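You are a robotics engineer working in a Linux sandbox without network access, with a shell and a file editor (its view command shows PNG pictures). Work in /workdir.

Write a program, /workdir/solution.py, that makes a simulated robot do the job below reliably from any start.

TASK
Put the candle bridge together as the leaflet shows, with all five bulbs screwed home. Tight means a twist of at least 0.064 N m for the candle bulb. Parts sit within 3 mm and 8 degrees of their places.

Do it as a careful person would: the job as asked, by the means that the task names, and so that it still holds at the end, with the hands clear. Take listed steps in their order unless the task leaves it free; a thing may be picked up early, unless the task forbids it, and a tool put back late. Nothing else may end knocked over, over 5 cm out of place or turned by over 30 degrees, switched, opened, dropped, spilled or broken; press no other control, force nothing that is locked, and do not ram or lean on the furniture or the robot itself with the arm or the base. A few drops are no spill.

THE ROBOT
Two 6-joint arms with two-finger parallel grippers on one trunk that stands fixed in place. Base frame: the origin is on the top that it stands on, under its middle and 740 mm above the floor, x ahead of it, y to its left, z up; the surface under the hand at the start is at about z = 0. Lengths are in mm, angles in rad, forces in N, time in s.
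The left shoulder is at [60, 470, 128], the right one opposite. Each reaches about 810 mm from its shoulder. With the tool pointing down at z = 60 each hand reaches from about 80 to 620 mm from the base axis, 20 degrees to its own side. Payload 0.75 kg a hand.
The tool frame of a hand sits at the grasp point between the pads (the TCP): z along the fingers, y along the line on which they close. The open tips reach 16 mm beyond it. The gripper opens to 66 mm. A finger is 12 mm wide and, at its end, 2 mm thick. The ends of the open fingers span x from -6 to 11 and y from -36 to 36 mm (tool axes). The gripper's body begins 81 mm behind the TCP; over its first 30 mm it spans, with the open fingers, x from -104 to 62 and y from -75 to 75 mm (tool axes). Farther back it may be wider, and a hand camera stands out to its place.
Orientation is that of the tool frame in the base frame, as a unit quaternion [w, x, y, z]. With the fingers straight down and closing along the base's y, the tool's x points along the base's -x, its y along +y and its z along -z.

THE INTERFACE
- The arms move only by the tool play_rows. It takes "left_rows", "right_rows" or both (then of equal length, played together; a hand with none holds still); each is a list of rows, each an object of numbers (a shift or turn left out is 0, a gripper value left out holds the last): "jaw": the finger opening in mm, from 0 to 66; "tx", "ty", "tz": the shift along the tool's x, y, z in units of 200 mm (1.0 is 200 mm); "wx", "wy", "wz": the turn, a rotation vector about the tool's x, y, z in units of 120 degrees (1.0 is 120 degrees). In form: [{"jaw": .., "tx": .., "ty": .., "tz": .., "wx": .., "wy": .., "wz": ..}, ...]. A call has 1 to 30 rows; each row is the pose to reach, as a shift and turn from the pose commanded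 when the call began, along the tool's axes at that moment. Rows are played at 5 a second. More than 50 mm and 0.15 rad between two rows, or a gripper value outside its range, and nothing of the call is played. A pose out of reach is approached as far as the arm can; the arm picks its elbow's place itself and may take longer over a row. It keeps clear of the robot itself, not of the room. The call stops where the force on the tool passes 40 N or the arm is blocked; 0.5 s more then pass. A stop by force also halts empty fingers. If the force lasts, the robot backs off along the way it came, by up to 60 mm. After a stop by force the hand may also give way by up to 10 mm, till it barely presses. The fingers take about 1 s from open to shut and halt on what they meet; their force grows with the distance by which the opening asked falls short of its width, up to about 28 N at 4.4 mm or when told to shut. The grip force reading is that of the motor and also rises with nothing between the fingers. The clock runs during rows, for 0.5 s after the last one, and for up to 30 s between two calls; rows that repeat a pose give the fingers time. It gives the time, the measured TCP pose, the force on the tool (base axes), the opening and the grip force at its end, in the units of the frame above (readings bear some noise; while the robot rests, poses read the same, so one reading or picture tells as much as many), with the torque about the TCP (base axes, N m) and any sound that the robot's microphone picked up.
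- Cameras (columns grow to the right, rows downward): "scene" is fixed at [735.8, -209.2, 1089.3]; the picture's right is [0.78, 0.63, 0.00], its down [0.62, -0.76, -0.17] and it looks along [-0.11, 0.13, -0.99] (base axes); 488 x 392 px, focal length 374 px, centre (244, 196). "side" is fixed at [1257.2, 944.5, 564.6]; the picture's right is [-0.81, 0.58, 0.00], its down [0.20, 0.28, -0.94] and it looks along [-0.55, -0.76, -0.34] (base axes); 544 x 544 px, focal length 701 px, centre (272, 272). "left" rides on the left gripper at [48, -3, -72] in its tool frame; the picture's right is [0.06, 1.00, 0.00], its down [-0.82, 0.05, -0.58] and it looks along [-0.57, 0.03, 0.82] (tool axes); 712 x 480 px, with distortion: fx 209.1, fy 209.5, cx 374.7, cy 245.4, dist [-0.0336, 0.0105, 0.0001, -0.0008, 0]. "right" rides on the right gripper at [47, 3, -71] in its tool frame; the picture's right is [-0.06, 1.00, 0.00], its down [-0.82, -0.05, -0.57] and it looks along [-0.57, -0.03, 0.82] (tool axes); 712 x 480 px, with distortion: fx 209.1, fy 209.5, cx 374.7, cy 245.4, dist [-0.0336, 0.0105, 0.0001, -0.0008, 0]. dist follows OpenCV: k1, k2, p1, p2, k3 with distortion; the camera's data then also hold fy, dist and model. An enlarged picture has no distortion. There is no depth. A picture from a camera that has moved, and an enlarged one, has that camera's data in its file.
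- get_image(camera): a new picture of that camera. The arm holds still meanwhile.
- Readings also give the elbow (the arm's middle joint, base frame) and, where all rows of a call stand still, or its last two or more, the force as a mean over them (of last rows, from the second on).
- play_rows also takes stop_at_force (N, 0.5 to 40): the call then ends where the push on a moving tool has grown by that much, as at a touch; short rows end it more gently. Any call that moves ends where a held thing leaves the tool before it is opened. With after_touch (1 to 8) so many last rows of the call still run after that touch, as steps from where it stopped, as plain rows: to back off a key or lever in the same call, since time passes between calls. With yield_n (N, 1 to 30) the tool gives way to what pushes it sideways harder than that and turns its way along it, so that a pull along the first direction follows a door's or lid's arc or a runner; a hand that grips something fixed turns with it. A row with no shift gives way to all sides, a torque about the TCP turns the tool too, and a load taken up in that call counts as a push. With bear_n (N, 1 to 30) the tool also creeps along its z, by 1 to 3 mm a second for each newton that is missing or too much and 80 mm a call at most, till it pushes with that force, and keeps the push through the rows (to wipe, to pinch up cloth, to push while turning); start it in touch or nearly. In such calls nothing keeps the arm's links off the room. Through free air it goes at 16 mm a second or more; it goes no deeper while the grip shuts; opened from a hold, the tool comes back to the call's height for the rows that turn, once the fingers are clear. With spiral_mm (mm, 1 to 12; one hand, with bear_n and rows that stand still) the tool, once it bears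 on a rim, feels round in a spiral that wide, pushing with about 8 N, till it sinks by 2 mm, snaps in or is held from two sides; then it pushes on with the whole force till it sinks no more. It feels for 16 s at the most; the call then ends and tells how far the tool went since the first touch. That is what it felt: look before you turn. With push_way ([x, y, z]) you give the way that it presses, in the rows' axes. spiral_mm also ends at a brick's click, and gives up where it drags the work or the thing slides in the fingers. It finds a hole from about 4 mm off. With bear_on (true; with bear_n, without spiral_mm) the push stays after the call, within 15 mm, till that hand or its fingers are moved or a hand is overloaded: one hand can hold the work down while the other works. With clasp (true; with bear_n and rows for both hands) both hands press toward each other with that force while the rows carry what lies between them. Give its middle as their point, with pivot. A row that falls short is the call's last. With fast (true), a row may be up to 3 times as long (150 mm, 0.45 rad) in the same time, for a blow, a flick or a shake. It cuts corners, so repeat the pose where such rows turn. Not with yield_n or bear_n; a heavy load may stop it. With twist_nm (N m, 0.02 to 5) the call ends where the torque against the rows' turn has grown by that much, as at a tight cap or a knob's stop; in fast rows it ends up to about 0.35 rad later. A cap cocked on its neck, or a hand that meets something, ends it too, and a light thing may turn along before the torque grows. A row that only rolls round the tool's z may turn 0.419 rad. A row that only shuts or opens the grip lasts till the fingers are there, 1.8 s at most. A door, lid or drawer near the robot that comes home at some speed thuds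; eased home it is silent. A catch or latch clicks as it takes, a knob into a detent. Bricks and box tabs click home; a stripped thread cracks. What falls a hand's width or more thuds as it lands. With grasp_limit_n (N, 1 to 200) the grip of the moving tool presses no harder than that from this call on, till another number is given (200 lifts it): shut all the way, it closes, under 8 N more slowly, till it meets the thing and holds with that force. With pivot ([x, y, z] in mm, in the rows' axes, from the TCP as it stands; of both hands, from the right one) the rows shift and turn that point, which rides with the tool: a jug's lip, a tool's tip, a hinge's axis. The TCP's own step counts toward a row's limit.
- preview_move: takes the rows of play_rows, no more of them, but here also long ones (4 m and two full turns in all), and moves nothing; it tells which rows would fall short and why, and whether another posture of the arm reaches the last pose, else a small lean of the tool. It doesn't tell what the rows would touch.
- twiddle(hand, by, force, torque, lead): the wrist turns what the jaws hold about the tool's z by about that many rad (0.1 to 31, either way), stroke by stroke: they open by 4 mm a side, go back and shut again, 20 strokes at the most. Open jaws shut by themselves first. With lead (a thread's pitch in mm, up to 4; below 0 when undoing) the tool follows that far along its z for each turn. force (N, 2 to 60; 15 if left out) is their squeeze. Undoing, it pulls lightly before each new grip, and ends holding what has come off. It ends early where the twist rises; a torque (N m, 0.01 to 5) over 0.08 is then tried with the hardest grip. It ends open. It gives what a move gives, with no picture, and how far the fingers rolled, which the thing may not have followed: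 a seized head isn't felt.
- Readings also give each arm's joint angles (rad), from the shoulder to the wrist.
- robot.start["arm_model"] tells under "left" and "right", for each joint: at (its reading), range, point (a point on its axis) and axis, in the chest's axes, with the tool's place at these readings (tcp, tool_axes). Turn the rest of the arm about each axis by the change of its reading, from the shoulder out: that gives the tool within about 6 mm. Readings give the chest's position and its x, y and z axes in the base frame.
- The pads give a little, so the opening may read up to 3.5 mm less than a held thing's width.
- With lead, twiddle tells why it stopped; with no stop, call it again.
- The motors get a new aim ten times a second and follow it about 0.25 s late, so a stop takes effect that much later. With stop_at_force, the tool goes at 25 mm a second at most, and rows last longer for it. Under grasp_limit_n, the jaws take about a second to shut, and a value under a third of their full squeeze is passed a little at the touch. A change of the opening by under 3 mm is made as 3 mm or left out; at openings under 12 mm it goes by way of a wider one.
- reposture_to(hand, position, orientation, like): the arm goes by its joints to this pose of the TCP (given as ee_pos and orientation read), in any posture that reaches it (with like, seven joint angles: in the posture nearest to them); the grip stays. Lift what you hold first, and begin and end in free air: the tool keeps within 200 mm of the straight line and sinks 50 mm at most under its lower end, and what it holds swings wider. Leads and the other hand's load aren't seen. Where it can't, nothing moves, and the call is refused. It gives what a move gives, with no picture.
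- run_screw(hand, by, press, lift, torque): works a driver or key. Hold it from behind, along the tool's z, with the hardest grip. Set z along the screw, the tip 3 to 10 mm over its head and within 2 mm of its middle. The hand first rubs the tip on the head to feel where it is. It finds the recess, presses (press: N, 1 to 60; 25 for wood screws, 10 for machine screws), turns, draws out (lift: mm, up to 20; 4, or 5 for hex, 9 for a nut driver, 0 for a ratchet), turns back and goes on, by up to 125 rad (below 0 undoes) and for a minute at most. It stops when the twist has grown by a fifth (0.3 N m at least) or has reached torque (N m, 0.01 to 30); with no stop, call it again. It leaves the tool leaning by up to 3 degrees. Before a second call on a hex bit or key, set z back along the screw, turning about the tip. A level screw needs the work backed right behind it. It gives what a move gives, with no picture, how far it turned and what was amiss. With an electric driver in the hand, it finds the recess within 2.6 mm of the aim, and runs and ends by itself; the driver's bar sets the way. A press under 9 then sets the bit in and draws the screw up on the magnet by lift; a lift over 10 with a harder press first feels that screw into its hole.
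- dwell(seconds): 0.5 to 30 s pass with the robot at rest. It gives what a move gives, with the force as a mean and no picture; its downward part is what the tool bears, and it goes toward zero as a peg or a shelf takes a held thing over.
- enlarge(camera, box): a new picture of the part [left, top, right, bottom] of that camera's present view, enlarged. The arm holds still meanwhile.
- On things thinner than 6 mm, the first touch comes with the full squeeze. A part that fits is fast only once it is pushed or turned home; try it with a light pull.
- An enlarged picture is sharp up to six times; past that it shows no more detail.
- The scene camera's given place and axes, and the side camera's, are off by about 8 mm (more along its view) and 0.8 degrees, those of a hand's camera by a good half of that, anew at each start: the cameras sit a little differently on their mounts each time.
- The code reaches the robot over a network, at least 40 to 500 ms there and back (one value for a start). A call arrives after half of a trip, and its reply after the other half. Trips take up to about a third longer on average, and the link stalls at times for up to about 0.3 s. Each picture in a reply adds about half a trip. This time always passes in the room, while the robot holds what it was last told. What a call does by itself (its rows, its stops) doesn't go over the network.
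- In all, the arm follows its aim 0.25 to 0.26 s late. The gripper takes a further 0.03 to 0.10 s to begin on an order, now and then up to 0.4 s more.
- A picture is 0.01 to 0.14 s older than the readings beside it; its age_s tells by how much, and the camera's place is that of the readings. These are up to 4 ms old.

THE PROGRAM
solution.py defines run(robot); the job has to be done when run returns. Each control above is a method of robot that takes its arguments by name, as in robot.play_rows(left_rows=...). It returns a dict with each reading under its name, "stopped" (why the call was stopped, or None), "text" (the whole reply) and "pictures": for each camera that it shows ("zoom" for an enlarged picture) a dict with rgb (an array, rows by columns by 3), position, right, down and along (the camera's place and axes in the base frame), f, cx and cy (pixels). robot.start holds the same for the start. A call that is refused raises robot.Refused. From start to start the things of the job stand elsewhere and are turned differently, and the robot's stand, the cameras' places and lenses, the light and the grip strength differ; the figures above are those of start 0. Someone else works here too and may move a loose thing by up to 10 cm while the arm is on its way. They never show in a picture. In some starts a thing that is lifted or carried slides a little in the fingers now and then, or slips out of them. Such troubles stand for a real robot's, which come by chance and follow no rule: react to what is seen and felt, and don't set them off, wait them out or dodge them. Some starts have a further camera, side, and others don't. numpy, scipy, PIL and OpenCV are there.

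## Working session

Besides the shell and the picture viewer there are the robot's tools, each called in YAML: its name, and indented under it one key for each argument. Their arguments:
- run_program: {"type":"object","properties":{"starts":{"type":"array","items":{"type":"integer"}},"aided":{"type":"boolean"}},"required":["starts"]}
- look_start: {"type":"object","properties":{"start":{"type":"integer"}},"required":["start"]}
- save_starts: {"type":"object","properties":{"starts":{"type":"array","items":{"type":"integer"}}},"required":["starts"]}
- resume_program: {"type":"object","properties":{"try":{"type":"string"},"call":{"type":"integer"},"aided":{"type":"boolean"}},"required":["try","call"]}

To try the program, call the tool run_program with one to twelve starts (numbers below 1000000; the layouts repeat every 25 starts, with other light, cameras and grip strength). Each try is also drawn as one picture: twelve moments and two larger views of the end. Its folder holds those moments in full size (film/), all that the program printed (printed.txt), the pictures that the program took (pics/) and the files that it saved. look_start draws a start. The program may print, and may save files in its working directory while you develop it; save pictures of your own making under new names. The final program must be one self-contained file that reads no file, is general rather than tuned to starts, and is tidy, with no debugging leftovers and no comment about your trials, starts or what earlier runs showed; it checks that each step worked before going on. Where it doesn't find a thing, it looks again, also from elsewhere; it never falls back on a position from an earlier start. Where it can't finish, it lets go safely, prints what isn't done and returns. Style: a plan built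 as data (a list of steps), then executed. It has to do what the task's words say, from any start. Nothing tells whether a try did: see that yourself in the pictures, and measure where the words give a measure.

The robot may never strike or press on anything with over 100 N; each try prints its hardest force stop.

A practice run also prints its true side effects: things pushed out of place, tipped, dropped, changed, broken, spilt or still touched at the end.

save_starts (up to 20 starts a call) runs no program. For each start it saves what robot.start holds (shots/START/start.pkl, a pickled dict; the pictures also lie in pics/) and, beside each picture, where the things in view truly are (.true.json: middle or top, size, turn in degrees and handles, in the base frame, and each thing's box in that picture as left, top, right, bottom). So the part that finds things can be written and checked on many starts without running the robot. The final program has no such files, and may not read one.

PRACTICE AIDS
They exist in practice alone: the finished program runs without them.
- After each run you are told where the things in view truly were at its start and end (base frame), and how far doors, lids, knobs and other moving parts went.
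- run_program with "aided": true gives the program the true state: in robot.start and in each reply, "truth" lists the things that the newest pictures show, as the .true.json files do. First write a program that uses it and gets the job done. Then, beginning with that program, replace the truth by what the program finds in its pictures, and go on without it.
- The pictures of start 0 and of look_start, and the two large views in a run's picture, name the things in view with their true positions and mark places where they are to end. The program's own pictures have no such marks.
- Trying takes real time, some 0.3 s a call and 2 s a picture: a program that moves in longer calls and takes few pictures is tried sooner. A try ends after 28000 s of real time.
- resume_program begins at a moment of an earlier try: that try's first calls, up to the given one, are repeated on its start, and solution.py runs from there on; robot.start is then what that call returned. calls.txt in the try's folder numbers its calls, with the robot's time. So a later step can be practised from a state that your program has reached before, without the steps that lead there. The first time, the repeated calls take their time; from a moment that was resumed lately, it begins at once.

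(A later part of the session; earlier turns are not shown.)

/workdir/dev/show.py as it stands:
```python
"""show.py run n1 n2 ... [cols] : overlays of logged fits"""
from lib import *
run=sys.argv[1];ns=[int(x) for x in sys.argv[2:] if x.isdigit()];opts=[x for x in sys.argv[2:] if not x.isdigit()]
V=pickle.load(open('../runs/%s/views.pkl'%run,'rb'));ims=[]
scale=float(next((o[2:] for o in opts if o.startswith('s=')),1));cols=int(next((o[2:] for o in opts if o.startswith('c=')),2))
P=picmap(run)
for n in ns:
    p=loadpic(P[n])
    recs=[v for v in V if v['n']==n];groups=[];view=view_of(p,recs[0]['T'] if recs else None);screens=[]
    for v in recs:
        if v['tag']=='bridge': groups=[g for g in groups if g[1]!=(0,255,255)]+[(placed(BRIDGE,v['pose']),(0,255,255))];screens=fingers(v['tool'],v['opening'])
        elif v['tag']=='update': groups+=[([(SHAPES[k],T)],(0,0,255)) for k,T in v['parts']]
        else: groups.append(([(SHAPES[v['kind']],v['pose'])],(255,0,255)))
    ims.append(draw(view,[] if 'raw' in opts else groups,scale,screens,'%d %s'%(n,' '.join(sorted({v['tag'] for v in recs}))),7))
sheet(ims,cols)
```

run_program:
  starts: [400,401,402,404,405,406,407,408,409,410,411,420]

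```text
start 400: the program ran to its end; ended at 2124 s after 1394 calls; force stops 0; side effects: none; picture: runs/044_start400/film.png
truly, at the start (base frame, mm): candle bridge middle [460.0, 0.0, 79.0], turned 90.0 degrees; drip cup middle [662.0, -250.0, 15.0], turned 31.0 degrees; candle sleeve middle [343.0, -444.0, 10.0], turned 150.0 degrees; drip cup middle [584.0, -248.0, 14.0], turned 147.0 degrees; candle sleeve middle [579.0, -375.0, 42.0], turned 90.0 degrees; drip cup middle [515.0, -300.0, 18.0], turned 90.0 degrees; candle sleeve middle [480.0, -230.0, 28.0], turned -3.0 degrees; drip cup middle [423.0, -284.0, 18.0], turned -152.0 degrees; candle sleeve middle [423.0, -350.0, 42.0], turned 176.0 degrees; drip cup middle [309.0, -228.0, 6.0], turned -8.0 degrees; candle sleeve middle [314.0, -366.0, 30.0], turned 178.0 degrees; wooden tree middle [582.0, 207.0, 24.0], turned 65.0 degrees; wooden tree middle [561.0, 294.0, 32.0], turned 88.0 degrees; wooden tree middle [532.0, 209.0, 9.0], turned -2.0 degrees; wooden tree middle [601.0, 244.0, 24.0], turned -101.0 degrees; candle bulb middle [642.0, 209.0, 9.0], turned 1.0 degrees
truly, at the end (base frame, mm): candle bridge middle [462.0, 1.0, 79.0], turned 91.0 degrees; drip cup middle [441.0, 82.0, 75.0], turned 21.0 degrees; candle sleeve middle [446.0, -165.0, 78.0], turned -175.0 degrees; drip cup middle [446.0, -165.0, 51.0], turned 113.0 degrees; candle sleeve middle [441.0, 82.0, 102.0], turned 55.0 degrees; drip cup middle [440.0, 166.0, 51.0], turned -142.0 degrees; candle sleeve middle [440.0, 165.0, 78.0], turned -16.0 degrees; drip cup middle [443.0, 0.0, 99.0], turned -98.0 degrees; candle sleeve middle [442.0, 0.0, 126.0], turned -116.0 degrees; drip cup middle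 [444.0, -82.0, 75.0], turned 11.0 degrees; candle sleeve middle [444.0, -83.0, 102.0], turned -157.0 degrees; wooden tree middle [493.0, 43.0, 33.0], turned -48.0 degrees; wooden tree middle [494.0, -41.0, 33.0], turned 127.0 degrees; wooden tree middle [491.0, 126.0, 33.0], turned 58.0 degrees; wooden tree middle [496.0, -124.0, 33.0], turned 11.0 degrees; candle bulb middle [440.0, 165.0, 127.0], turned -175.0 degrees
1284 ! put a bulb in place 5: a bulb is not where it was
1394 END cpu135 seated [4, 5, 5, 5] checked 19 tight 5

start 401: the program ran to its end; ended at 2073 s after 1401 calls; force stops 0; side effects: none; picture: runs/044_start401/film.png
truly, at the start (base frame, mm): candle bridge middle [460.0, -14.0, 79.0], turned 87.0 degrees; drip cup middle [630.0, -425.0, 13.0], turned 22.0 degrees; candle sleeve middle [392.0, -465.0, 10.0], turned 2.0 degrees; drip cup middle [577.0, -319.0, 18.0], turned 169.0 degrees; candle sleeve middle [579.0, -375.0, 42.0], turned 90.0 degrees; drip cup middle [515.0, -300.0, 18.0], turned 90.0 degrees; candle sleeve middle [492.0, -393.0, 42.0], turned -121.0 degrees; drip cup middle [455.0, -277.0, 18.0], turned 110.0 degrees; candle sleeve middle [451.0, -375.0, 42.0], turned 90.0 degrees; drip cup middle [318.0, -244.0, 6.0], turned 104.0 degrees; candle sleeve middle [369.0, -354.0, 42.0], turned -163.0 degrees; wooden tree middle [583.0, 209.0, 24.0], turned 26.0 degrees; wooden tree middle [518.0, 246.0, 24.0], turned 65.0 degrees; wooden tree middle [483.0, 290.0, 32.0], turned 90.0 degrees; wooden tree middle [419.0, 290.0, 32.0], turned 90.0 degrees; candle bulb middle [591.0, 406.0, 28.0], turned -166.0 degrees
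truly, at the end (base frame, mm): candle bridge middle [461.0, -15.0, 79.0], turned 87.0 degrees; drip cup middle [451.0, 151.0, 51.0], turned -169.0 degrees; candle sleeve middle [450.0, 152.0, 78.0], turned -110.0 degrees; drip cup middle [432.0, -178.0, 51.0], turned 157.0 degrees; candle sleeve middle [446.0, 69.0, 102.0], turned -180.0 degrees; drip cup middle [441.0, -14.0, 99.0], turned 120.0 degrees; candle sleeve middle [441.0, -14.0, 126.0], turned -50.0 degrees; drip cup middle [436.0, -96.0, 75.0], turned 126.0 degrees; candle sleeve middle [431.0, -178.0, 78.0], turned 114.0 degrees; drip cup middle [446.0, 69.0, 75.0], turned 15.0 degrees; candle sleeve middle [436.0, -96.0, 102.0], turned -137.0 degrees; wooden tree middle [490.0, -59.0, 33.0], turned 71.0 degrees; wooden tree middle [499.0, 108.0, 33.0], turned -134.0 degrees; wooden tree middle [484.0, -142.0, 33.0], turned 136.0 degrees; wooden tree middle [494.0, 25.0, 33.0], turned -98.0 degrees; candle bulb middle [450.0, 151.0, 127.0], turned 71.0 degrees
1401 END cpu118 seated [4, 5, 5, 5] checked 19 tight 5

start 402: the program ran to its end; ended at 2273 s after 1350 calls; force stops 0; side effects: none; picture: runs/044_start402/film.png
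truly, at the start (base frame, mm): candle bridge middle [464.0, -81.0, 79.0], turned 91.0 degrees; drip cup middle [664.0, -350.0, 15.0], turned 67.0 degrees; candle sleeve middle [433.0, -504.0, 42.0], turned -160.0 degrees; drip cup middle [567.0, -415.0, 18.0], turned 111.0 degrees; candle sleeve middle [579.0, -475.0, 42.0], turned 90.0 degrees; drip cup middle [523.0, -357.0, 18.0], turned 85.0 degrees; candle sleeve middle [539.0, -493.0, 42.0], turned -126.0 degrees; drip cup middle [451.0, -400.0, 18.0], turned 90.0 degrees; candle sleeve middle [421.0, -455.0, 42.0], turned -113.0 degrees; drip cup middle [343.0, -333.0, 6.0], turned -168.0 degrees; candle sleeve middle [331.0, -465.0, 30.0], turned -100.0 degrees; wooden tree middle [611.0, 190.0, 32.0], turned 90.0 degrees; wooden tree middle [601.0, 115.0, 24.0], turned -70.0 degrees; wooden tree middle [483.0, 190.0, 32.0], turned 90.0 degrees; wooden tree middle [419.0, 190.0, 32.0], turned 90.0 degrees; candle bulb middle [482.0, 334.0, 9.0], turned 161.0 degrees
truly, at the end (base frame, mm): candle bridge middle [462.0, -82.0, 79.0], turned 92.0 degrees; drip cup middle [438.0, 83.0, 51.0], turned 72.0 degrees; candle sleeve middle [443.0, -82.0, 126.0], turned -115.0 degrees; drip cup middle [447.0, -248.0, 51.0], turned -176.0 degrees; candle sleeve middle [438.0, 83.0, 78.0], turned -126.0 degrees; drip cup middle [441.0, 0.0, 75.0], turned 134.0 degrees; candle sleeve middle [441.0, 0.0, 102.0], turned -45.0 degrees; drip cup middle [443.0, -82.0, 99.0], turned 119.0 degrees; candle sleeve middle [445.0, -165.0, 102.0], turned -77.0 degrees; drip cup middle [445.0, -165.0, 75.0], turned -114.0 degrees; candle sleeve middle [447.0, -247.0, 78.0], turned -77.0 degrees; wooden tree middle [492.0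, -39.0, 33.0], turned 128.0 degrees; wooden tree middle [494.0, -123.0, 33.0], turned -31.0 degrees; wooden tree middle [496.0, -206.0, 33.0], turned 113.0 degrees; wooden tree middle [489.0, 44.0, 33.0], turned 56.0 degrees; candle bulb middle [444.0, -165.0, 151.0], turned 62.0 degrees
1350 END cpu131 seated [4, 5, 5, 5] checked 19 tight 5

start 404: the program ran to its end; ended at 2171 s after 1416 calls; force stops 0; side effects: none; picture: runs/044_start404/film.png
truly, at the start (base frame, mm): candle bridge middle [432.0, -86.0, 79.0], turned 90.0 degrees; drip cup middle [690.0, -463.0, 12.0], turned -83.0 degrees; candle sleeve middle [636.0, -411.0, 42.0], turned -91.0 degrees; drip cup middle [579.0, -400.0, 18.0], turned 90.0 degrees; candle sleeve middle [574.0, -332.0, 30.0], turned -177.0 degrees; drip cup middle [523.0, -359.0, 18.0], turned 160.0 degrees; candle sleeve middle [539.0, -493.0, 42.0], turned 174.0 degrees; drip cup middle [451.0, -400.0, 18.0], turned 90.0 degrees; candle sleeve middle [453.0, -327.0, 23.0], turned 158.0 degrees; drip cup middle [313.0, -396.0, 6.0], turned -120.0 degrees; candle sleeve middle [365.0, -324.0, 10.0], turned 5.0 degrees; wooden tree middle [605.0, 203.0, 32.0], turned 88.0 degrees; wooden tree middle [565.0, 111.0, 24.0], turned -93.0 degrees; wooden tree middle [541.0, 144.0, 24.0], turned -6.0 degrees; wooden tree middle [413.0, 208.0, 32.0], turned 88.0 degrees; candle bulb middle [628.0, 111.0, 9.0], turned -5.0 degrees
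truly, at the end (base frame, mm): candle bridge middle [428.0, -85.0, 79.0], turned 92.0 degrees; drip cup middle [402.0, 79.0, 51.0], turned -2.0 degrees; candle sleeve middle [401.0, 79.0, 78.0], turned -51.0 degrees; drip cup middle [407.0, -85.0, 99.0], turned 132.0 degrees; candle sleeve middle [404.0, -3.0, 102.0], turned -136.0 degrees; drip cup middle [405.0, -3.0, 75.0], turned -157.0 degrees; candle sleeve middle [408.0, -85.0, 126.0], turned -131.0 degrees; drip cup middle [415.0, -250.0, 51.0], turned 127.0 degrees; candle sleeve middle [414.0, -250.0, 78.0], turned -162.0 degrees; drip cup middle [411.0, -168.0, 75.0], turned -94.0 degrees; candle sleeve middle [410.0, -168.0, 102.0], turned -67.0 degrees; wooden tree middle [463.0, -208.0, 33.0], turned 137.0 degrees; wooden tree middle [457.0, -41.0, 33.0], turned -163.0 degrees; wooden tree middle [461.0, -125.0, 33.0], turned 48.0 degrees; wooden tree middle [454.0, 41.0, 33.0], turned 8.0 degrees; candle bulb middle [402.0, 80.0, 127.0], turned -24.0 degrees
1416 END cpu125 seated [4, 5, 5, 5] checked 19 tight 5

start 405: the program ran to its end; ended at 2656 s after 1324 calls; force stops 0; side effects: none; picture: runs/044_start405/film.png
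truly, at the start (base frame, mm): candle bridge middle [451.0, 3.0, 79.0], turned 88.0 degrees; drip cup middle [603.0, -487.0, 6.0], turned -101.0 degrees; candle sleeve middle [493.0, -457.0, 10.0], turned 1.0 degrees; drip cup middle [579.0, -300.0, 18.0], turned 90.0 degrees; candle sleeve middle [577.0, -238.0, 30.0], turned 108.0 degrees; drip cup middle [515.0, -300.0, 18.0], turned 90.0 degrees; candle sleeve middle [431.0, -321.0, 42.0], turned -152.0 degrees; drip cup middle [459.0, -258.0, 18.0], turned -65.0 degrees; candle sleeve middle [530.0, -347.0, 42.0], turned -12.0 degrees; drip cup middle [307.0, -246.0, 6.0], turned -142.0 degrees; candle sleeve middle [369.0, -373.0, 42.0], turned -155.0 degrees; wooden tree middle [611.0, 290.0, 32.0], turned 90.0 degrees; wooden tree middle [501.0, 235.0, 17.0], turned -68.0 degrees; wooden tree middle [539.0, 240.0, 24.0], turned -160.0 degrees; wooden tree middle [419.0, 290.0, 32.0], turned 90.0 degrees; candle bulb middle [561.0, 406.0, 28.0], turned 123.0 degrees
truly, at the end (base frame, mm): candle bridge middle [453.0, 2.0, 79.0], turned 89.0 degrees; drip cup middle [437.0, 168.0, 51.0], turned -111.0 degrees; candle sleeve middle [437.0, 168.0, 78.0], turned -19.0 degrees; drip cup middle [431.0, -80.0, 75.0], turned 102.0 degrees; candle sleeve middle [435.0, 85.0, 102.0], turned 66.0 degrees; drip cup middle [435.0, 85.0, 75.0], turned -1.0 degrees; candle sleeve middle [433.0, 3.0, 126.0], turned -155.0 degrees; drip cup middle [430.0, -162.0, 51.0], turned 5.0 degrees; candle sleeve middle [429.0, -162.0, 78.0], turned -7.0 degrees; drip cup middle [433.0, 2.0, 99.0], turned -170.0 degrees; candle sleeve middle [431.0, -80.0, 102.0], turned -129.0 degrees; wooden tree middle [483.0, -40.0,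 33.0], turned 128.0 degrees; wooden tree middle [486.0, 126.0, 33.0], turned -78.0 degrees; wooden tree middle [481.0, -123.0, 33.0], turned -46.0 degrees; wooden tree middle [484.0, 43.0, 33.0], turned 111.0 degrees; candle bulb middle [434.0, 85.0, 151.0], turned 169.0 degrees
1324 END cpu130 seated [4, 5, 5, 5] checked 19 tight 5

start 406: the program ran to its end; ended at 2328 s after 1289 calls; force stops 0; side effects: none; picture: runs/044_start406/film.png
truly, at the start (base frame, mm): candle bridge middle [460.0, 0.0, 79.0], turned 90.0 degrees; drip cup middle [688.0, -309.0, 12.0], turned 176.0 degrees; candle sleeve middle [591.0, -462.0, 10.0], turned 174.0 degrees; drip cup middle [578.0, -263.0, 18.0], turned 73.0 degrees; candle sleeve middle [579.0, -375.0, 42.0], turned 90.0 degrees; drip cup middle [515.0, -300.0, 18.0], turned 90.0 degrees; candle sleeve middle [488.0, -376.0, 42.0], turned -68.0 degrees; drip cup middle [451.0, -300.0, 18.0], turned 90.0 degrees; candle sleeve middle [493.0, -229.0, 27.0], turned 118.0 degrees; drip cup middle [340.0, -318.0, 12.0], turned 28.0 degrees; candle sleeve middle [302.0, -257.0, 30.0], turned 175.0 degrees; wooden tree middle [596.0, 217.0, 24.0], turned -118.0 degrees; wooden tree middle [547.0, 290.0, 32.0], turned 90.0 degrees; wooden tree middle [483.0, 290.0, 32.0], turned 90.0 degrees; wooden tree middle [427.0, 245.0, 24.0], turned -84.0 degrees; candle bulb middle [645.0, 408.0, 28.0], turned 3.0 degrees
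truly, at the end (base frame, mm): candle bridge middle [460.0, -2.0, 79.0], turned 90.0 degrees; drip cup middle [439.0, 163.0, 51.0], turned -128.0 degrees; candle sleeve middle [441.0, -167.0, 78.0], turned -31.0 degrees; drip cup middle [440.0, -2.0, 99.0], turned 104.0 degrees; candle sleeve middle [440.0, 80.0, 102.0], turned 59.0 degrees; drip cup middle [441.0, -168.0, 51.0], turned 170.0 degrees; candle sleeve middle [440.0, -2.0, 126.0], turned -131.0 degrees; drip cup middle [441.0, -85.0, 75.0], turned 117.0 degrees; candle sleeve middle [439.0, 162.0, 78.0], turned 134.0 degrees; drip cup middle [440.0, 80.0, 75.0], turned -75.0 degrees; candle sleeve middle [441.0, -84.0, 102.0], turned 144.0 degrees; wooden tree middle [491.0, -44.0, 33.0], turned -95.0 degrees; wooden tree middle [490.0, 40.0, 33.0], turned -91.0 degrees; wooden tree middle [492.0, -127.0, 33.0], turned 104.0 degrees; wooden tree middle [490.0, 123.0, 33.0], turned -116.0 degrees; candle bulb middle [439.0, 80.0, 151.0], turned 38.0 degrees
1289 END cpu128 seated [4, 5, 5, 5] checked 19 tight 5

start 407: the program ran to its end; ended at 2393 s after 1295 calls; force stops 0; side effects: none; picture: runs/044_start407/film.png
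truly, at the start (base frame, mm): candle bridge middle [457.0, -106.0, 79.0], turned 92.0 degrees; drip cup middle [673.0, -417.0, 18.0], turned 8.0 degrees; candle sleeve middle [635.0, -500.0, 42.0], turned -73.0 degrees; drip cup middle [575.0, -359.0, 18.0], turned -158.0 degrees; candle sleeve middle [579.0, -475.0, 42.0], turned 90.0 degrees; drip cup middle [515.0, -400.0, 18.0], turned 90.0 degrees; candle sleeve middle [405.0, -490.0, 42.0], turned 55.0 degrees; drip cup middle [461.0, -383.0, 18.0], turned 179.0 degrees; candle sleeve middle [443.0, -448.0, 42.0], turned 39.0 degrees; drip cup middle [316.0, -376.0, 6.0], turned -68.0 degrees; candle sleeve middle [335.0, -470.0, 30.0], turned -78.0 degrees; wooden tree middle [599.0, 124.0, 24.0], turned 113.0 degrees; wooden tree middle [547.0, 209.0, 32.0], turned 89.0 degrees; wooden tree middle [546.0, 106.0, 24.0], turned 139.0 degrees; wooden tree middle [419.0, 211.0, 32.0], turned 89.0 degrees; candle bulb middle [682.0, 164.0, 28.0], turned -132.0 degrees
truly, at the end (base frame, mm): candle bridge middle [455.0, -107.0, 79.0], turned 93.0 degrees; drip cup middle [427.0, 56.0, 51.0], turned 113.0 degrees; candle sleeve middle [426.0, 56.0, 78.0], turned -53.0 degrees; drip cup middle [431.0, -26.0, 75.0], turned -112.0 degrees; candle sleeve middle [431.0, -26.0, 102.0], turned 129.0 degrees; drip cup middle [435.0, -108.0, 99.0], turned 124.0 degrees; candle sleeve middle [435.0, -108.0, 126.0], turned 102.0 degrees; drip cup middle [443.0, -273.0, 51.0], turned -179.0 degrees; candle sleeve middle [443.0, -273.0, 78.0], turned 63.0 degrees; drip cup middle [439.0, -191.0, 75.0], turned -48.0 degrees; candle sleeve middle [439.0, -191.0, 102.0], turned -35.0 degrees; wooden tree middle [484.0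, -64.0, 33.0], turned 168.0 degrees; wooden tree middle [492.0, -231.0, 33.0], turned 137.0 degrees; wooden tree middle [488.0, -148.0, 33.0], turned -157.0 degrees; wooden tree middle [480.0, 19.0, 33.0], turned -96.0 degrees; candle bulb middle [435.0, -108.0, 175.0], turned -148.0 degrees
1295 END cpu125 seated [4, 5, 5, 5] checked 19 tight 5

start 408: the program ran to its end; ended at 2304 s after 1355 calls; force stops 0; side effects: none; picture: runs/044_start408/film.png
truly, at the start (base frame, mm): candle bridge middle [460.0, 0.0, 79.0], turned 90.0 degrees; drip cup middle [659.0, -261.0, 18.0], turned 159.0 degrees; candle sleeve middle [724.0, -399.0, 10.0], turned 84.0 degrees; drip cup middle [593.0, -320.0, 18.0], turned -163.0 degrees; candle sleeve middle [579.0, -375.0, 42.0], turned 90.0 degrees; drip cup middle [515.0, -300.0, 18.0], turned 90.0 degrees; candle sleeve middle [401.0, -301.0, 42.0], turned -85.0 degrees; drip cup middle [451.0, -300.0, 18.0], turned 90.0 degrees; candle sleeve middle [508.0, -233.0, 29.0], turned -147.0 degrees; drip cup middle [346.0, -297.0, 13.0], turned -23.0 degrees; candle sleeve middle [302.0, -349.0, 30.0], turned 89.0 degrees; wooden tree middle [598.0, 214.0, 24.0], turned 64.0 degrees; wooden tree middle [547.0, 305.0, 32.0], turned 90.0 degrees; wooden tree middle [483.0, 305.0, 32.0], turned 90.0 degrees; wooden tree middle [553.0, 241.0, 24.0], turned 119.0 degrees; candle bulb middle [653.0, 258.0, 28.0], turned 87.0 degrees
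truly, at the end (base frame, mm): candle bridge middle [462.0, -2.0, 79.0], turned 90.0 degrees; drip cup middle [442.0, -2.0, 99.0], turned 160.0 degrees; candle sleeve middle [442.0, -167.0, 78.0], turned 4.0 degrees; drip cup middle [442.0, -167.0, 51.0], turned -171.0 degrees; candle sleeve middle [442.0, -2.0, 126.0], turned 52.0 degrees; drip cup middle [442.0, -84.0, 75.0], turned 114.0 degrees; candle sleeve middle [442.0, 80.0, 102.0], turned -154.0 degrees; drip cup middle [442.0, 80.0, 75.0], turned 35.0 degrees; candle sleeve middle [442.0, 163.0, 78.0], turned -103.0 degrees; drip cup middle [442.0, 163.0, 51.0], turned 124.0 degrees; candle sleeve middle [442.0, -84.0, 102.0], turned 81.0 degrees; wooden tree middle [493.0, -44.0, 33.0], turned 87.0 degrees; wooden tree middle [492.0, -127.0, 33.0], turned 45.0 degrees; wooden tree middle [492.0, 123.0, 33.0], turned 132.0 degrees; wooden tree middle [492.0, 40.0, 33.0], turned 86.0 degrees; candle bulb middle [441.0, 163.0, 127.0], turned 95.0 degrees
349 ! put a cup in place 5: a cup is not where it was
1355 END cpu133 seated [4, 5, 5, 5] checked 19 tight 5

start 409: the program ran to its end; ended at 2185 s after 1353 calls; force stops 0; side effects: none; picture: runs/044_start409/film.png
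truly, at the start (base frame, mm): candle bridge middle [451.0, -8.0, 79.0], turned 89.0 degrees; drip cup middle [676.0, -318.0, 18.0], turned -31.0 degrees; candle sleeve middle [475.0, -458.0, 10.0], turned -180.0 degrees; drip cup middle [586.0, -266.0, 18.0], turned 112.0 degrees; candle sleeve middle [587.0, -352.0, 42.0], turned 159.0 degrees; drip cup middle [503.0, -271.0, 18.0], turned 14.0 degrees; candle sleeve middle [545.0, -372.0, 42.0], turned -139.0 degrees; drip cup middle [429.0, -326.0, 18.0], turned 112.0 degrees; candle sleeve middle [491.0, -378.0, 42.0], turned -105.0 degrees; drip cup middle [323.0, -278.0, 6.0], turned 165.0 degrees; candle sleeve middle [326.0, -370.0, 30.0], turned -13.0 degrees; wooden tree middle [611.0, 290.0, 32.0], turned 90.0 degrees; wooden tree middle [610.0, 232.0, 24.0], turned 9.0 degrees; wooden tree middle [547.0, 209.0, 24.0], turned 123.0 degrees; wooden tree middle [474.0, 232.0, 13.0], turned -161.0 degrees; candle bulb middle [643.0, 360.0, 38.0], turned 90.0 degrees
truly, at the end (base frame, mm): candle bridge middle [449.0, -10.0, 79.0], turned 90.0 degrees; drip cup middle [428.0, -175.0, 51.0], turned 8.0 degrees; candle sleeve middle [430.0, 155.0, 78.0], turned 44.0 degrees; drip cup middle [429.0, -10.0, 99.0], turned 157.0 degrees; candle sleeve middle [430.0, 73.0, 102.0], turned -103.0 degrees; drip cup middle [430.0, 73.0, 75.0], turned 99.0 degrees; candle sleeve middle [429.0, -10.0, 126.0], turned -127.0 degrees; drip cup middle [431.0, 155.0, 51.0], turned -89.0 degrees; candle sleeve middle [429.0, -92.0, 102.0], turned -63.0 degrees; drip cup middle [429.0, -92.0, 75.0], turned 175.0 degrees; candle sleeve middle [428.0, -175.0, 78.0], turned 6.0 degrees; wooden tree middle [480.0, 32.0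, 33.0], turned -58.0 degrees; wooden tree middle [479.0, -135.0, 33.0], turned 79.0 degrees; wooden tree middle [479.0, -53.0, 33.0], turned 166.0 degrees; wooden tree middle [480.0, 115.0, 33.0], turned -165.0 degrees; candle bulb middle [429.0, -10.0, 175.0], turned 114.0 degrees
1353 END cpu131 seated [4, 5, 5, 5] checked 19 tight 5

start 410: the program ran to its end; ended at 1692 s after 1247 calls; force stops 1, the hardest at 40 N; side effects: tree on the floor; tree on the floor; tree on the floor; bulb is still touched; picture: runs/044_start410/film.png
truly, at the start (base frame, mm): candle bridge middle [410.0, -50.0, 79.0], turned 90.0 degrees; drip cup middle [607.0, -375.0, 18.0], turned 60.0 degrees; candle sleeve middle [614.0, -440.0, 42.0], turned 50.0 degrees; drip cup middle [529.0, -350.0, 18.0], turned 90.0 degrees; candle sleeve middle [529.0, -425.0, 42.0], turned 90.0 degrees; drip cup middle [470.0, -323.0, 18.0], turned -45.0 degrees; candle sleeve middle [462.0, -398.0, 42.0], turned 169.0 degrees; drip cup middle [409.0, -374.0, 18.0], turned -67.0 degrees; candle sleeve middle [385.0, -279.0, 28.0], turned 154.0 degrees; drip cup middle [347.0, -370.0, 18.0], turned -104.0 degrees; candle sleeve middle [257.0, -380.0, 10.0], turned -99.0 degrees; wooden tree middle [552.0, 273.0, 32.0], turned 93.0 degrees; wooden tree middle [488.0, 270.0, 32.0], turned 93.0 degrees; wooden tree middle [497.0, 159.0, 24.0], turned -79.0 degrees; wooden tree middle [360.0, 263.0, 32.0], turned 93.0 degrees; candle bulb middle [613.0, 231.0, 28.0], turned 3.0 degrees
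truly, at the end (base frame, mm): candle bridge middle [238.0, -657.0, 79.0], turned 9.0 degrees; drip cup middle [397.0, -611.0, 51.0], turned 105.0 degrees; candle sleeve middle [316.0, -625.0, 102.0], turned 17.0 degrees; drip cup middle [316.0, -625.0, 75.0], turned 53.0 degrees; candle sleeve middle [235.0, -637.0, 126.0], turned 60.0 degrees; drip cup middle [234.0, -638.0, 99.0], turned -100.0 degrees; candle sleeve middle [153.0, -651.0, 102.0], turned 128.0 degrees; drip cup middle [72.0, -664.0, 51.0], turned -115.0 degrees; candle sleeve middle [397.0, -611.0, 78.0], turned 38.0 degrees; drip cup middle [154.0, -651.0, 75.0], turned -154.0 degrees; candle sleeve middle [72.0, -665.0, 78.0], turned 90.0 degrees; wooden tree middle [-93.0, -707.0, -731.0], turned 49.0 degrees; wooden tree middle [276.0, -1000.0, -731.0], turned -164.0 degrees; wooden tree middle [207.0, -697.0, 38.0], turned -129.0 degrees; wooden tree middle [145.0, -908.0, -731.0], turned 176.0 degrees; candle bulb middle [72.0, -664.0, 127.0], turned -67.0 degrees
938 ! put a bulb in place 2: the right arm was stopped: stopped in row 6 (right hand): the force on the tool passed its limit at 40 N 
942 ! put a bulb in place 2: the bridge is not where it was
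946 ! put a bulb in place 2: the bridge is not where it was
962 ! find the bridge and the parts: the bridge is not in sight
977 ! find the bridge and the parts: the bridge is not in sight
992 ! find the bridge and the parts: the bridge is not in sight
1007 ! find the bridge and the parts: the bridge is not in sight
1022 ! find the bridge and the parts: the bridge is not in sight
1037 ! find the bridge and the parts: the bridge is not in sight
1052 ! find the bridge and the parts: the bridge is not in sight
1067 ! find the bridge and the parts: the bridge is not in sight
1082 ! find the bridge and the parts: the bridge is not in sight
1097 ! find the bridge and the parts: the bridge is not in sight
1112 ! find the bridge and the parts: the bridge is not in sight
1127 ! find the bridge and the parts: the bridge is not in sight
1142 ! find the bridge and the parts: the bridge is not in sight
1157 ! find the bridge and the parts: the bridge is not in sight
1172 ! find the bridge and the parts: the bridge is not in sight
1187 ! find the bridge and the parts: the bridge is not in sight
1202 ! find the bridge and the parts: the bridge is not in sight
1217 ! find the bridge and the parts: the bridge is not in sight
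1232 ! find the bridge and the parts: the bridge is not in sight
1247 ! find the bridge and the parts: the bridge is not in sight
1247 <run_path>.Abort
1247 END cpu115 seated [4, 5, 5, 1] checked 15 tight 1

start 411: the program ran to its end; ended at 2195 s after 1271 calls; force stops 0; side effects: none; picture: runs/044_start411/film.png
truly, at the start (base frame, mm): candle bridge middle [388.0, -62.0, 79.0], turned 88.0 degrees; drip cup middle [629.0, -341.0, 15.0], turned 124.0 degrees; candle sleeve middle [610.0, -454.0, 42.0], turned -60.0 degrees; drip cup middle [529.0, -350.0, 18.0], turned 90.0 degrees; candle sleeve middle [529.0, -425.0, 42.0], turned 90.0 degrees; drip cup middle [465.0, -350.0, 18.0], turned 90.0 degrees; candle sleeve middle [486.0, -416.0, 42.0], turned 130.0 degrees; drip cup middle [395.0, -384.0, 18.0], turned 107.0 degrees; candle sleeve middle [448.0, -411.0, 42.0], turned 95.0 degrees; drip cup middle [267.0, -316.0, 6.0], turned -87.0 degrees; candle sleeve middle [333.0, -323.0, 42.0], turned 65.0 degrees; wooden tree middle [418.0, 181.0, 9.0], turned 1.0 degrees; wooden tree middle [519.0, 166.0, 24.0], turned 8.0 degrees; wooden tree middle [480.0, 170.0, 24.0], turned -152.0 degrees; wooden tree middle [369.0, 240.0, 32.0], turned 90.0 degrees; candle bulb middle [355.0, 381.0, 9.0], turned 8.0 degrees
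truly, at the end (base frame, mm): candle bridge middle [386.0, -65.0, 79.0], turned 89.0 degrees; drip cup middle [364.0, -229.0, 51.0], turned -105.0 degrees; candle sleeve middle [369.0, 101.0, 78.0], turned 77.0 degrees; drip cup middle [370.0, 101.0, 51.0], turned 171.0 degrees; candle sleeve middle [365.0, -64.0, 126.0], turned 135.0 degrees; drip cup middle [368.0, 18.0, 75.0], turned 164.0 degrees; candle sleeve middle [368.0, 18.0, 102.0], turned -178.0 degrees; drip cup middle [365.0, -147.0, 75.0], turned -169.0 degrees; candle sleeve middle [364.0, -147.0, 102.0], turned 133.0 degrees; drip cup middle [367.0, -64.0, 99.0], turned -65.0 degrees; candle sleeve middle [364.0, -229.0, 78.0], turned 75.0 degrees; wooden tree middle [419.0, 60.0, 33.0], turned -48.0 degrees; wooden tree middle [416.0, -107.0, 33.0], turned 77.0 degrees; wooden tree middle [418.0, -23.0, 33.0], turned -136.0 degrees; wooden tree middle [414.0, -190.0, 33.0], turned 166.0 degrees; candle bulb middle [365.0, -147.0, 151.0], turned 155.0 degrees
1271 END cpu124 seated [4, 5, 5, 5] checked 19 tight 5

start 420: the program ran to its end; ended at 2145 s after 1332 calls; force stops 0; side effects: none; picture: runs/044_start420/film.png
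truly, at the start (base frame, mm): candle bridge middle [460.0, 0.0, 79.0], turned 90.0 degrees; drip cup middle [657.0, -336.0, 18.0], turned 2.0 degrees; candle sleeve middle [695.0, -446.0, 10.0], turned -127.0 degrees; drip cup middle [579.0, -300.0, 18.0], turned 90.0 degrees; candle sleeve middle [579.0, -375.0, 42.0], turned 90.0 degrees; drip cup middle [494.0, -250.0, 15.0], turned -179.0 degrees; candle sleeve middle [405.0, -301.0, 42.0], turned -121.0 degrees; drip cup middle [499.0, -311.0, 18.0], turned 29.0 degrees; candle sleeve middle [487.0, -372.0, 42.0], turned -162.0 degrees; drip cup middle [319.0, -308.0, 6.0], turned -157.0 degrees; candle sleeve middle [387.0, -375.0, 42.0], turned 90.0 degrees; wooden tree middle [499.0, 234.0, 16.0], turned 118.0 degrees; wooden tree middle [547.0, 290.0, 32.0], turned 90.0 degrees; wooden tree middle [542.0, 217.0, 24.0], turned -20.0 degrees; wooden tree middle [419.0, 290.0, 32.0], turned 90.0 degrees; candle bulb middle [610.0, 450.0, 9.0], turned 178.0 degrees
truly, at the end (base frame, mm): candle bridge middle [459.0, -1.0, 79.0], turned 90.0 degrees; drip cup middle [440.0, 82.0, 75.0], turned 101.0 degrees; candle sleeve middle [439.0, -166.0, 78.0], turned 145.0 degrees; drip cup middle [440.0, 164.0, 51.0], turned 152.0 degrees; candle sleeve middle [440.0, 81.0, 102.0], turned -144.0 degrees; drip cup middle [439.0, -167.0, 51.0], turned 148.0 degrees; candle sleeve middle [439.0, -1.0, 126.0], turned -62.0 degrees; drip cup middle [440.0, -1.0, 99.0], turned 124.0 degrees; candle sleeve middle [441.0, 164.0, 78.0], turned 137.0 degrees; drip cup middle [439.0, -84.0, 75.0], turned -145.0 degrees; candle sleeve middle [439.0, -84.0, 102.0], turned 117.0 degrees; wooden tree middle [491.0, 123.0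, 33.0], turned 87.0 degrees; wooden tree middle [490.0, -44.0, 33.0], turned 124.0 degrees; wooden tree middle [490.0, 40.0, 33.0], turned -30.0 degrees; wooden tree middle [489.0, -127.0, 33.0], turned 133.0 degrees; candle bulb middle [438.0, -166.0, 127.0], turned 106.0 degrees
555 ! put a sleeve in place 5: the bridge is not where it was
559 ! put a sleeve in place 5: the bridge is not where it was
580 ! put a sleeve in place 5: the bridge is not where it was
1332 END cpu144 seated [4, 5, 5, 5] checked 19 tight 5
```

```bash
cd /workdir/dev; wc -l n4.txt; grep -c "shove\|STUCK" n4.txt; grep "shove\|STUCK" n4.txt | head -70
```

```text
500 n4.txt
4
14 034_start202 bulb [698 162   9] [-0.23  0.97] STUCK
42 036_start318 bulb [693  61   9] [-0.84  0.55] STUCK
65 034_start202 sleeve [696 -77  10] [ 0.88 -0.48] STUCK
406 034_start206 tree [458 223   8] [0.84 0.55] shove[70  0] carry8
```

```bash
cd /workdir/dev; W=300 ./L 044_start410 905 962 | grep -v "check_seats"; sed -n 925,948p ../runs/044_start410/calls.txt | tr '\n' ';'; python3 show.py 044_start410 928 942 946 raw
```

```text
 906 1464 grip 0 16.9 Tq [-0.01, -0.04, -0.07] F [-0.6, 1.0, 0.5]
 907 1464 check_grip bulb True n66/0.73 n66/0.73 [-0.3 0.5 0.3] 0.4
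 907 1464 bridge n497 f0.77 l0.59 [-0.2 -0.3 0.4] [ 0.1 -0.1 0.1]
 917 1477 ease 12.2/0.3/1/1 9.7/0.3/2/1 7.9/0.9/3/1 3.4/1.0/1/2 3.5/0.7/1/1 0.8/0.6/5/1 0.8/0.5/4/1 0.4/0.9/6/0 0.4/0.8/-1/2 miss [ 0.1 -0.8 0.4] F [-1.0, 2.8, -1.3]
 918 1477 check_grip bulb True n59/0.73 n59/0.73 [-0.8 1.4 0.4] 0.4
 918 1477 let go, foot off rest [-0.5 0.1 -0.2] F [-1.0, 2.8, -1.3]
 918 1477 before opening Tq [-0.04, -0.11, 0.02] F [-1.0, 2.8, -1.3]
 919 1478 grip 32 33.0 Tq [-0.05, -0.08, -0.02] F [-2.0, 2.4, -1.0]
 921 1480 bridge n429 f0.77 l0.55 [ 0.2 -1. -0.1] [0.1 0. 0.1]
 921 1480 seats False []
 921 1480 TAKE right bulb [400.2 -52.7 181.3] tilt0 h17/24 jaw32 > bridge[-20 -82] 2.1 cpu94
 925 1496 bridge n657 f0.73 l0.50 [ 0.5 -0.2 0.1] [0. 0.1 0.2]
 925 1496 pinpoint bulb n55 f0.84 l0.78 [ 0.3 -1.7 0.1] 0.6 [400.6 -54.4 181.4] tilt0
 927 1499 pinpoint bulb n119 f0.85 l0.81 [ 0.1 -0.4 -0. ] 0.2 [400.7 -54.8 181.3] tilt0
 934 1508 ease 14.3/0.4/3/1 9.3/0.4/2/1 4.8/0.1/2/1 1.2/0.3/2/2 -0.2/0.3/3/0 -0.8/1.2/0/1 miss [-1. 0.6 -0.8] F [-0.6, 1.1, -0.3]
 935 1510 grip 0 16.7 Tq [-0.2, 0.05, -0.02] F [1.2, 1.1, 4.0]
 937 1512 check_grip bulb True n94/0.68 n99/0.66 n95/0.67 n98/0.67 n84/0.40 n65/0.47 n102/0.45 n46/0.40 [-0.5 -0.1 -0.6] 1.3
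 937 1512 INSERT bulb bridge[-20 -82] h17/23 jaw32 q [ 0.8 0.2 1.7 -0. 1. -0. ]
 938 1515 REPLY stopped in row 6 (right hand): the force on the tool passed its limit at 40 N (the readings are from after the []
 938 1515 PRINT Trouble while trying to put a bulb in place 2: the right arm was stopped: stopped in row 6 (right hand): the force on the tool passed its limit at 40 N (the readings are from after the stop); the commanded pose is now the measured one
 939 1516 grip 0 16.7 Tq [0.03, 0.0, 0.06] F [-7.5, -9.3, -1.5]
 939 1516 INSERT bulb bridge[-20 -82] h17/23 jaw32 q [ 0.8 0.2 1.7 -0. 1. -0. ]
 941 1519 check_grip bulb True n68/0.50 n73/0.70 n72/0.71 [-0.3 -0.2 -2.6] 2.3
 941 1519 bridge n691 f0.26 l0.16 [-3.3 1.2 1.1] [-0.2 0.5 0.3]
 941 1519 bridge n728 f0.51 l0.19 [-17.4 -8.8 -1. ] [-0.1 -1. 5.6]
 942 1519 bridge n495 f0.32 l0.16 [-0.8 -4.7 -0.1] [-0.4 0. 0.5]
 942 1519 bridge n543 f0.54 l0.19 [-19. -10.4 -1.9] [ 0.3 -2. 5.3]
 942 1519 PRINT Trouble while trying to put a bulb in place 2: the bridge is not where it was
 943 1522 grip 0 16.5 Tq [0.07, 0.1, -0.02] F [4.6, 5.1, -10.5]
 943 1522 INSERT bulb bridge[-20 -82] h20/21 jaw32 q [ 0.8 0.2 1.6 -0. 1. -0. ]
 945 1524 check_grip bulb True n60/0.40 n72/0.71 [ 0. 0.1 -0.2] 0.8
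 945 1524 bridge n680 f0.27 l0.14 [-0.5 -4.4 1.9] [ 0.1 0.5 -0.3]
 945 1524 bridge n738 f0.59 l0.18 [-15. -8.3 1.8] [ 0.3 -0.6 5.6]
 946 1524 bridge n482 f0.32 l0.21 [-2.7 -4.2 -1.5] [-0.1 -0.3 0.3]
 946 1524 bridge n540 f0.59 l0.22 [-16.6 -7.1 2.4] [ 0. -1.7 5.7]
 946 1524 PRINT Trouble while trying to put a bulb in place 2: the bridge is not where it was
 947 1527 grip 0 16.5 Tq [0.07, 0.0, -0.06] F [-5.4, -4.9, -14.8]
 962 1532 PRINT Trouble while trying to find the bridge and the parts: the bridge is not in sight
925 1496.9 s enlarge;926 1499.2 s play_rows;927 1499.6 s enlarge;928 1501.6 s play_rows;929 1502.8 s play_rows;930 1504.0 s play_rows;931 1505.2 s play_rows;932 1506.4 s play_rows;933 1507.6 s play_rows;934 1508.7 s play_rows;935 1510.4 s play_rows;936 1512.4 s play_rows;937 1512.7 s enlarge;938 1515.8 s play_rows;939 1516.8 s play_rows;940 1519.4 s play_rows;941 1519.8 s enlarge;942 1521.0 s enlarge;943 1522.7 s play_rows;944 1524.5 s play_rows;945 1524.8 s enlarge;946 1526.0 s enlarge;947 1527.6 s play_rows;948 1532.8 s play_rows;Traceback (most recent call last):
  File "/workdir/dev/show.py", line 8, in <module>
    p=loadpic(P[n])
              ~^^^
KeyError: 928
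```

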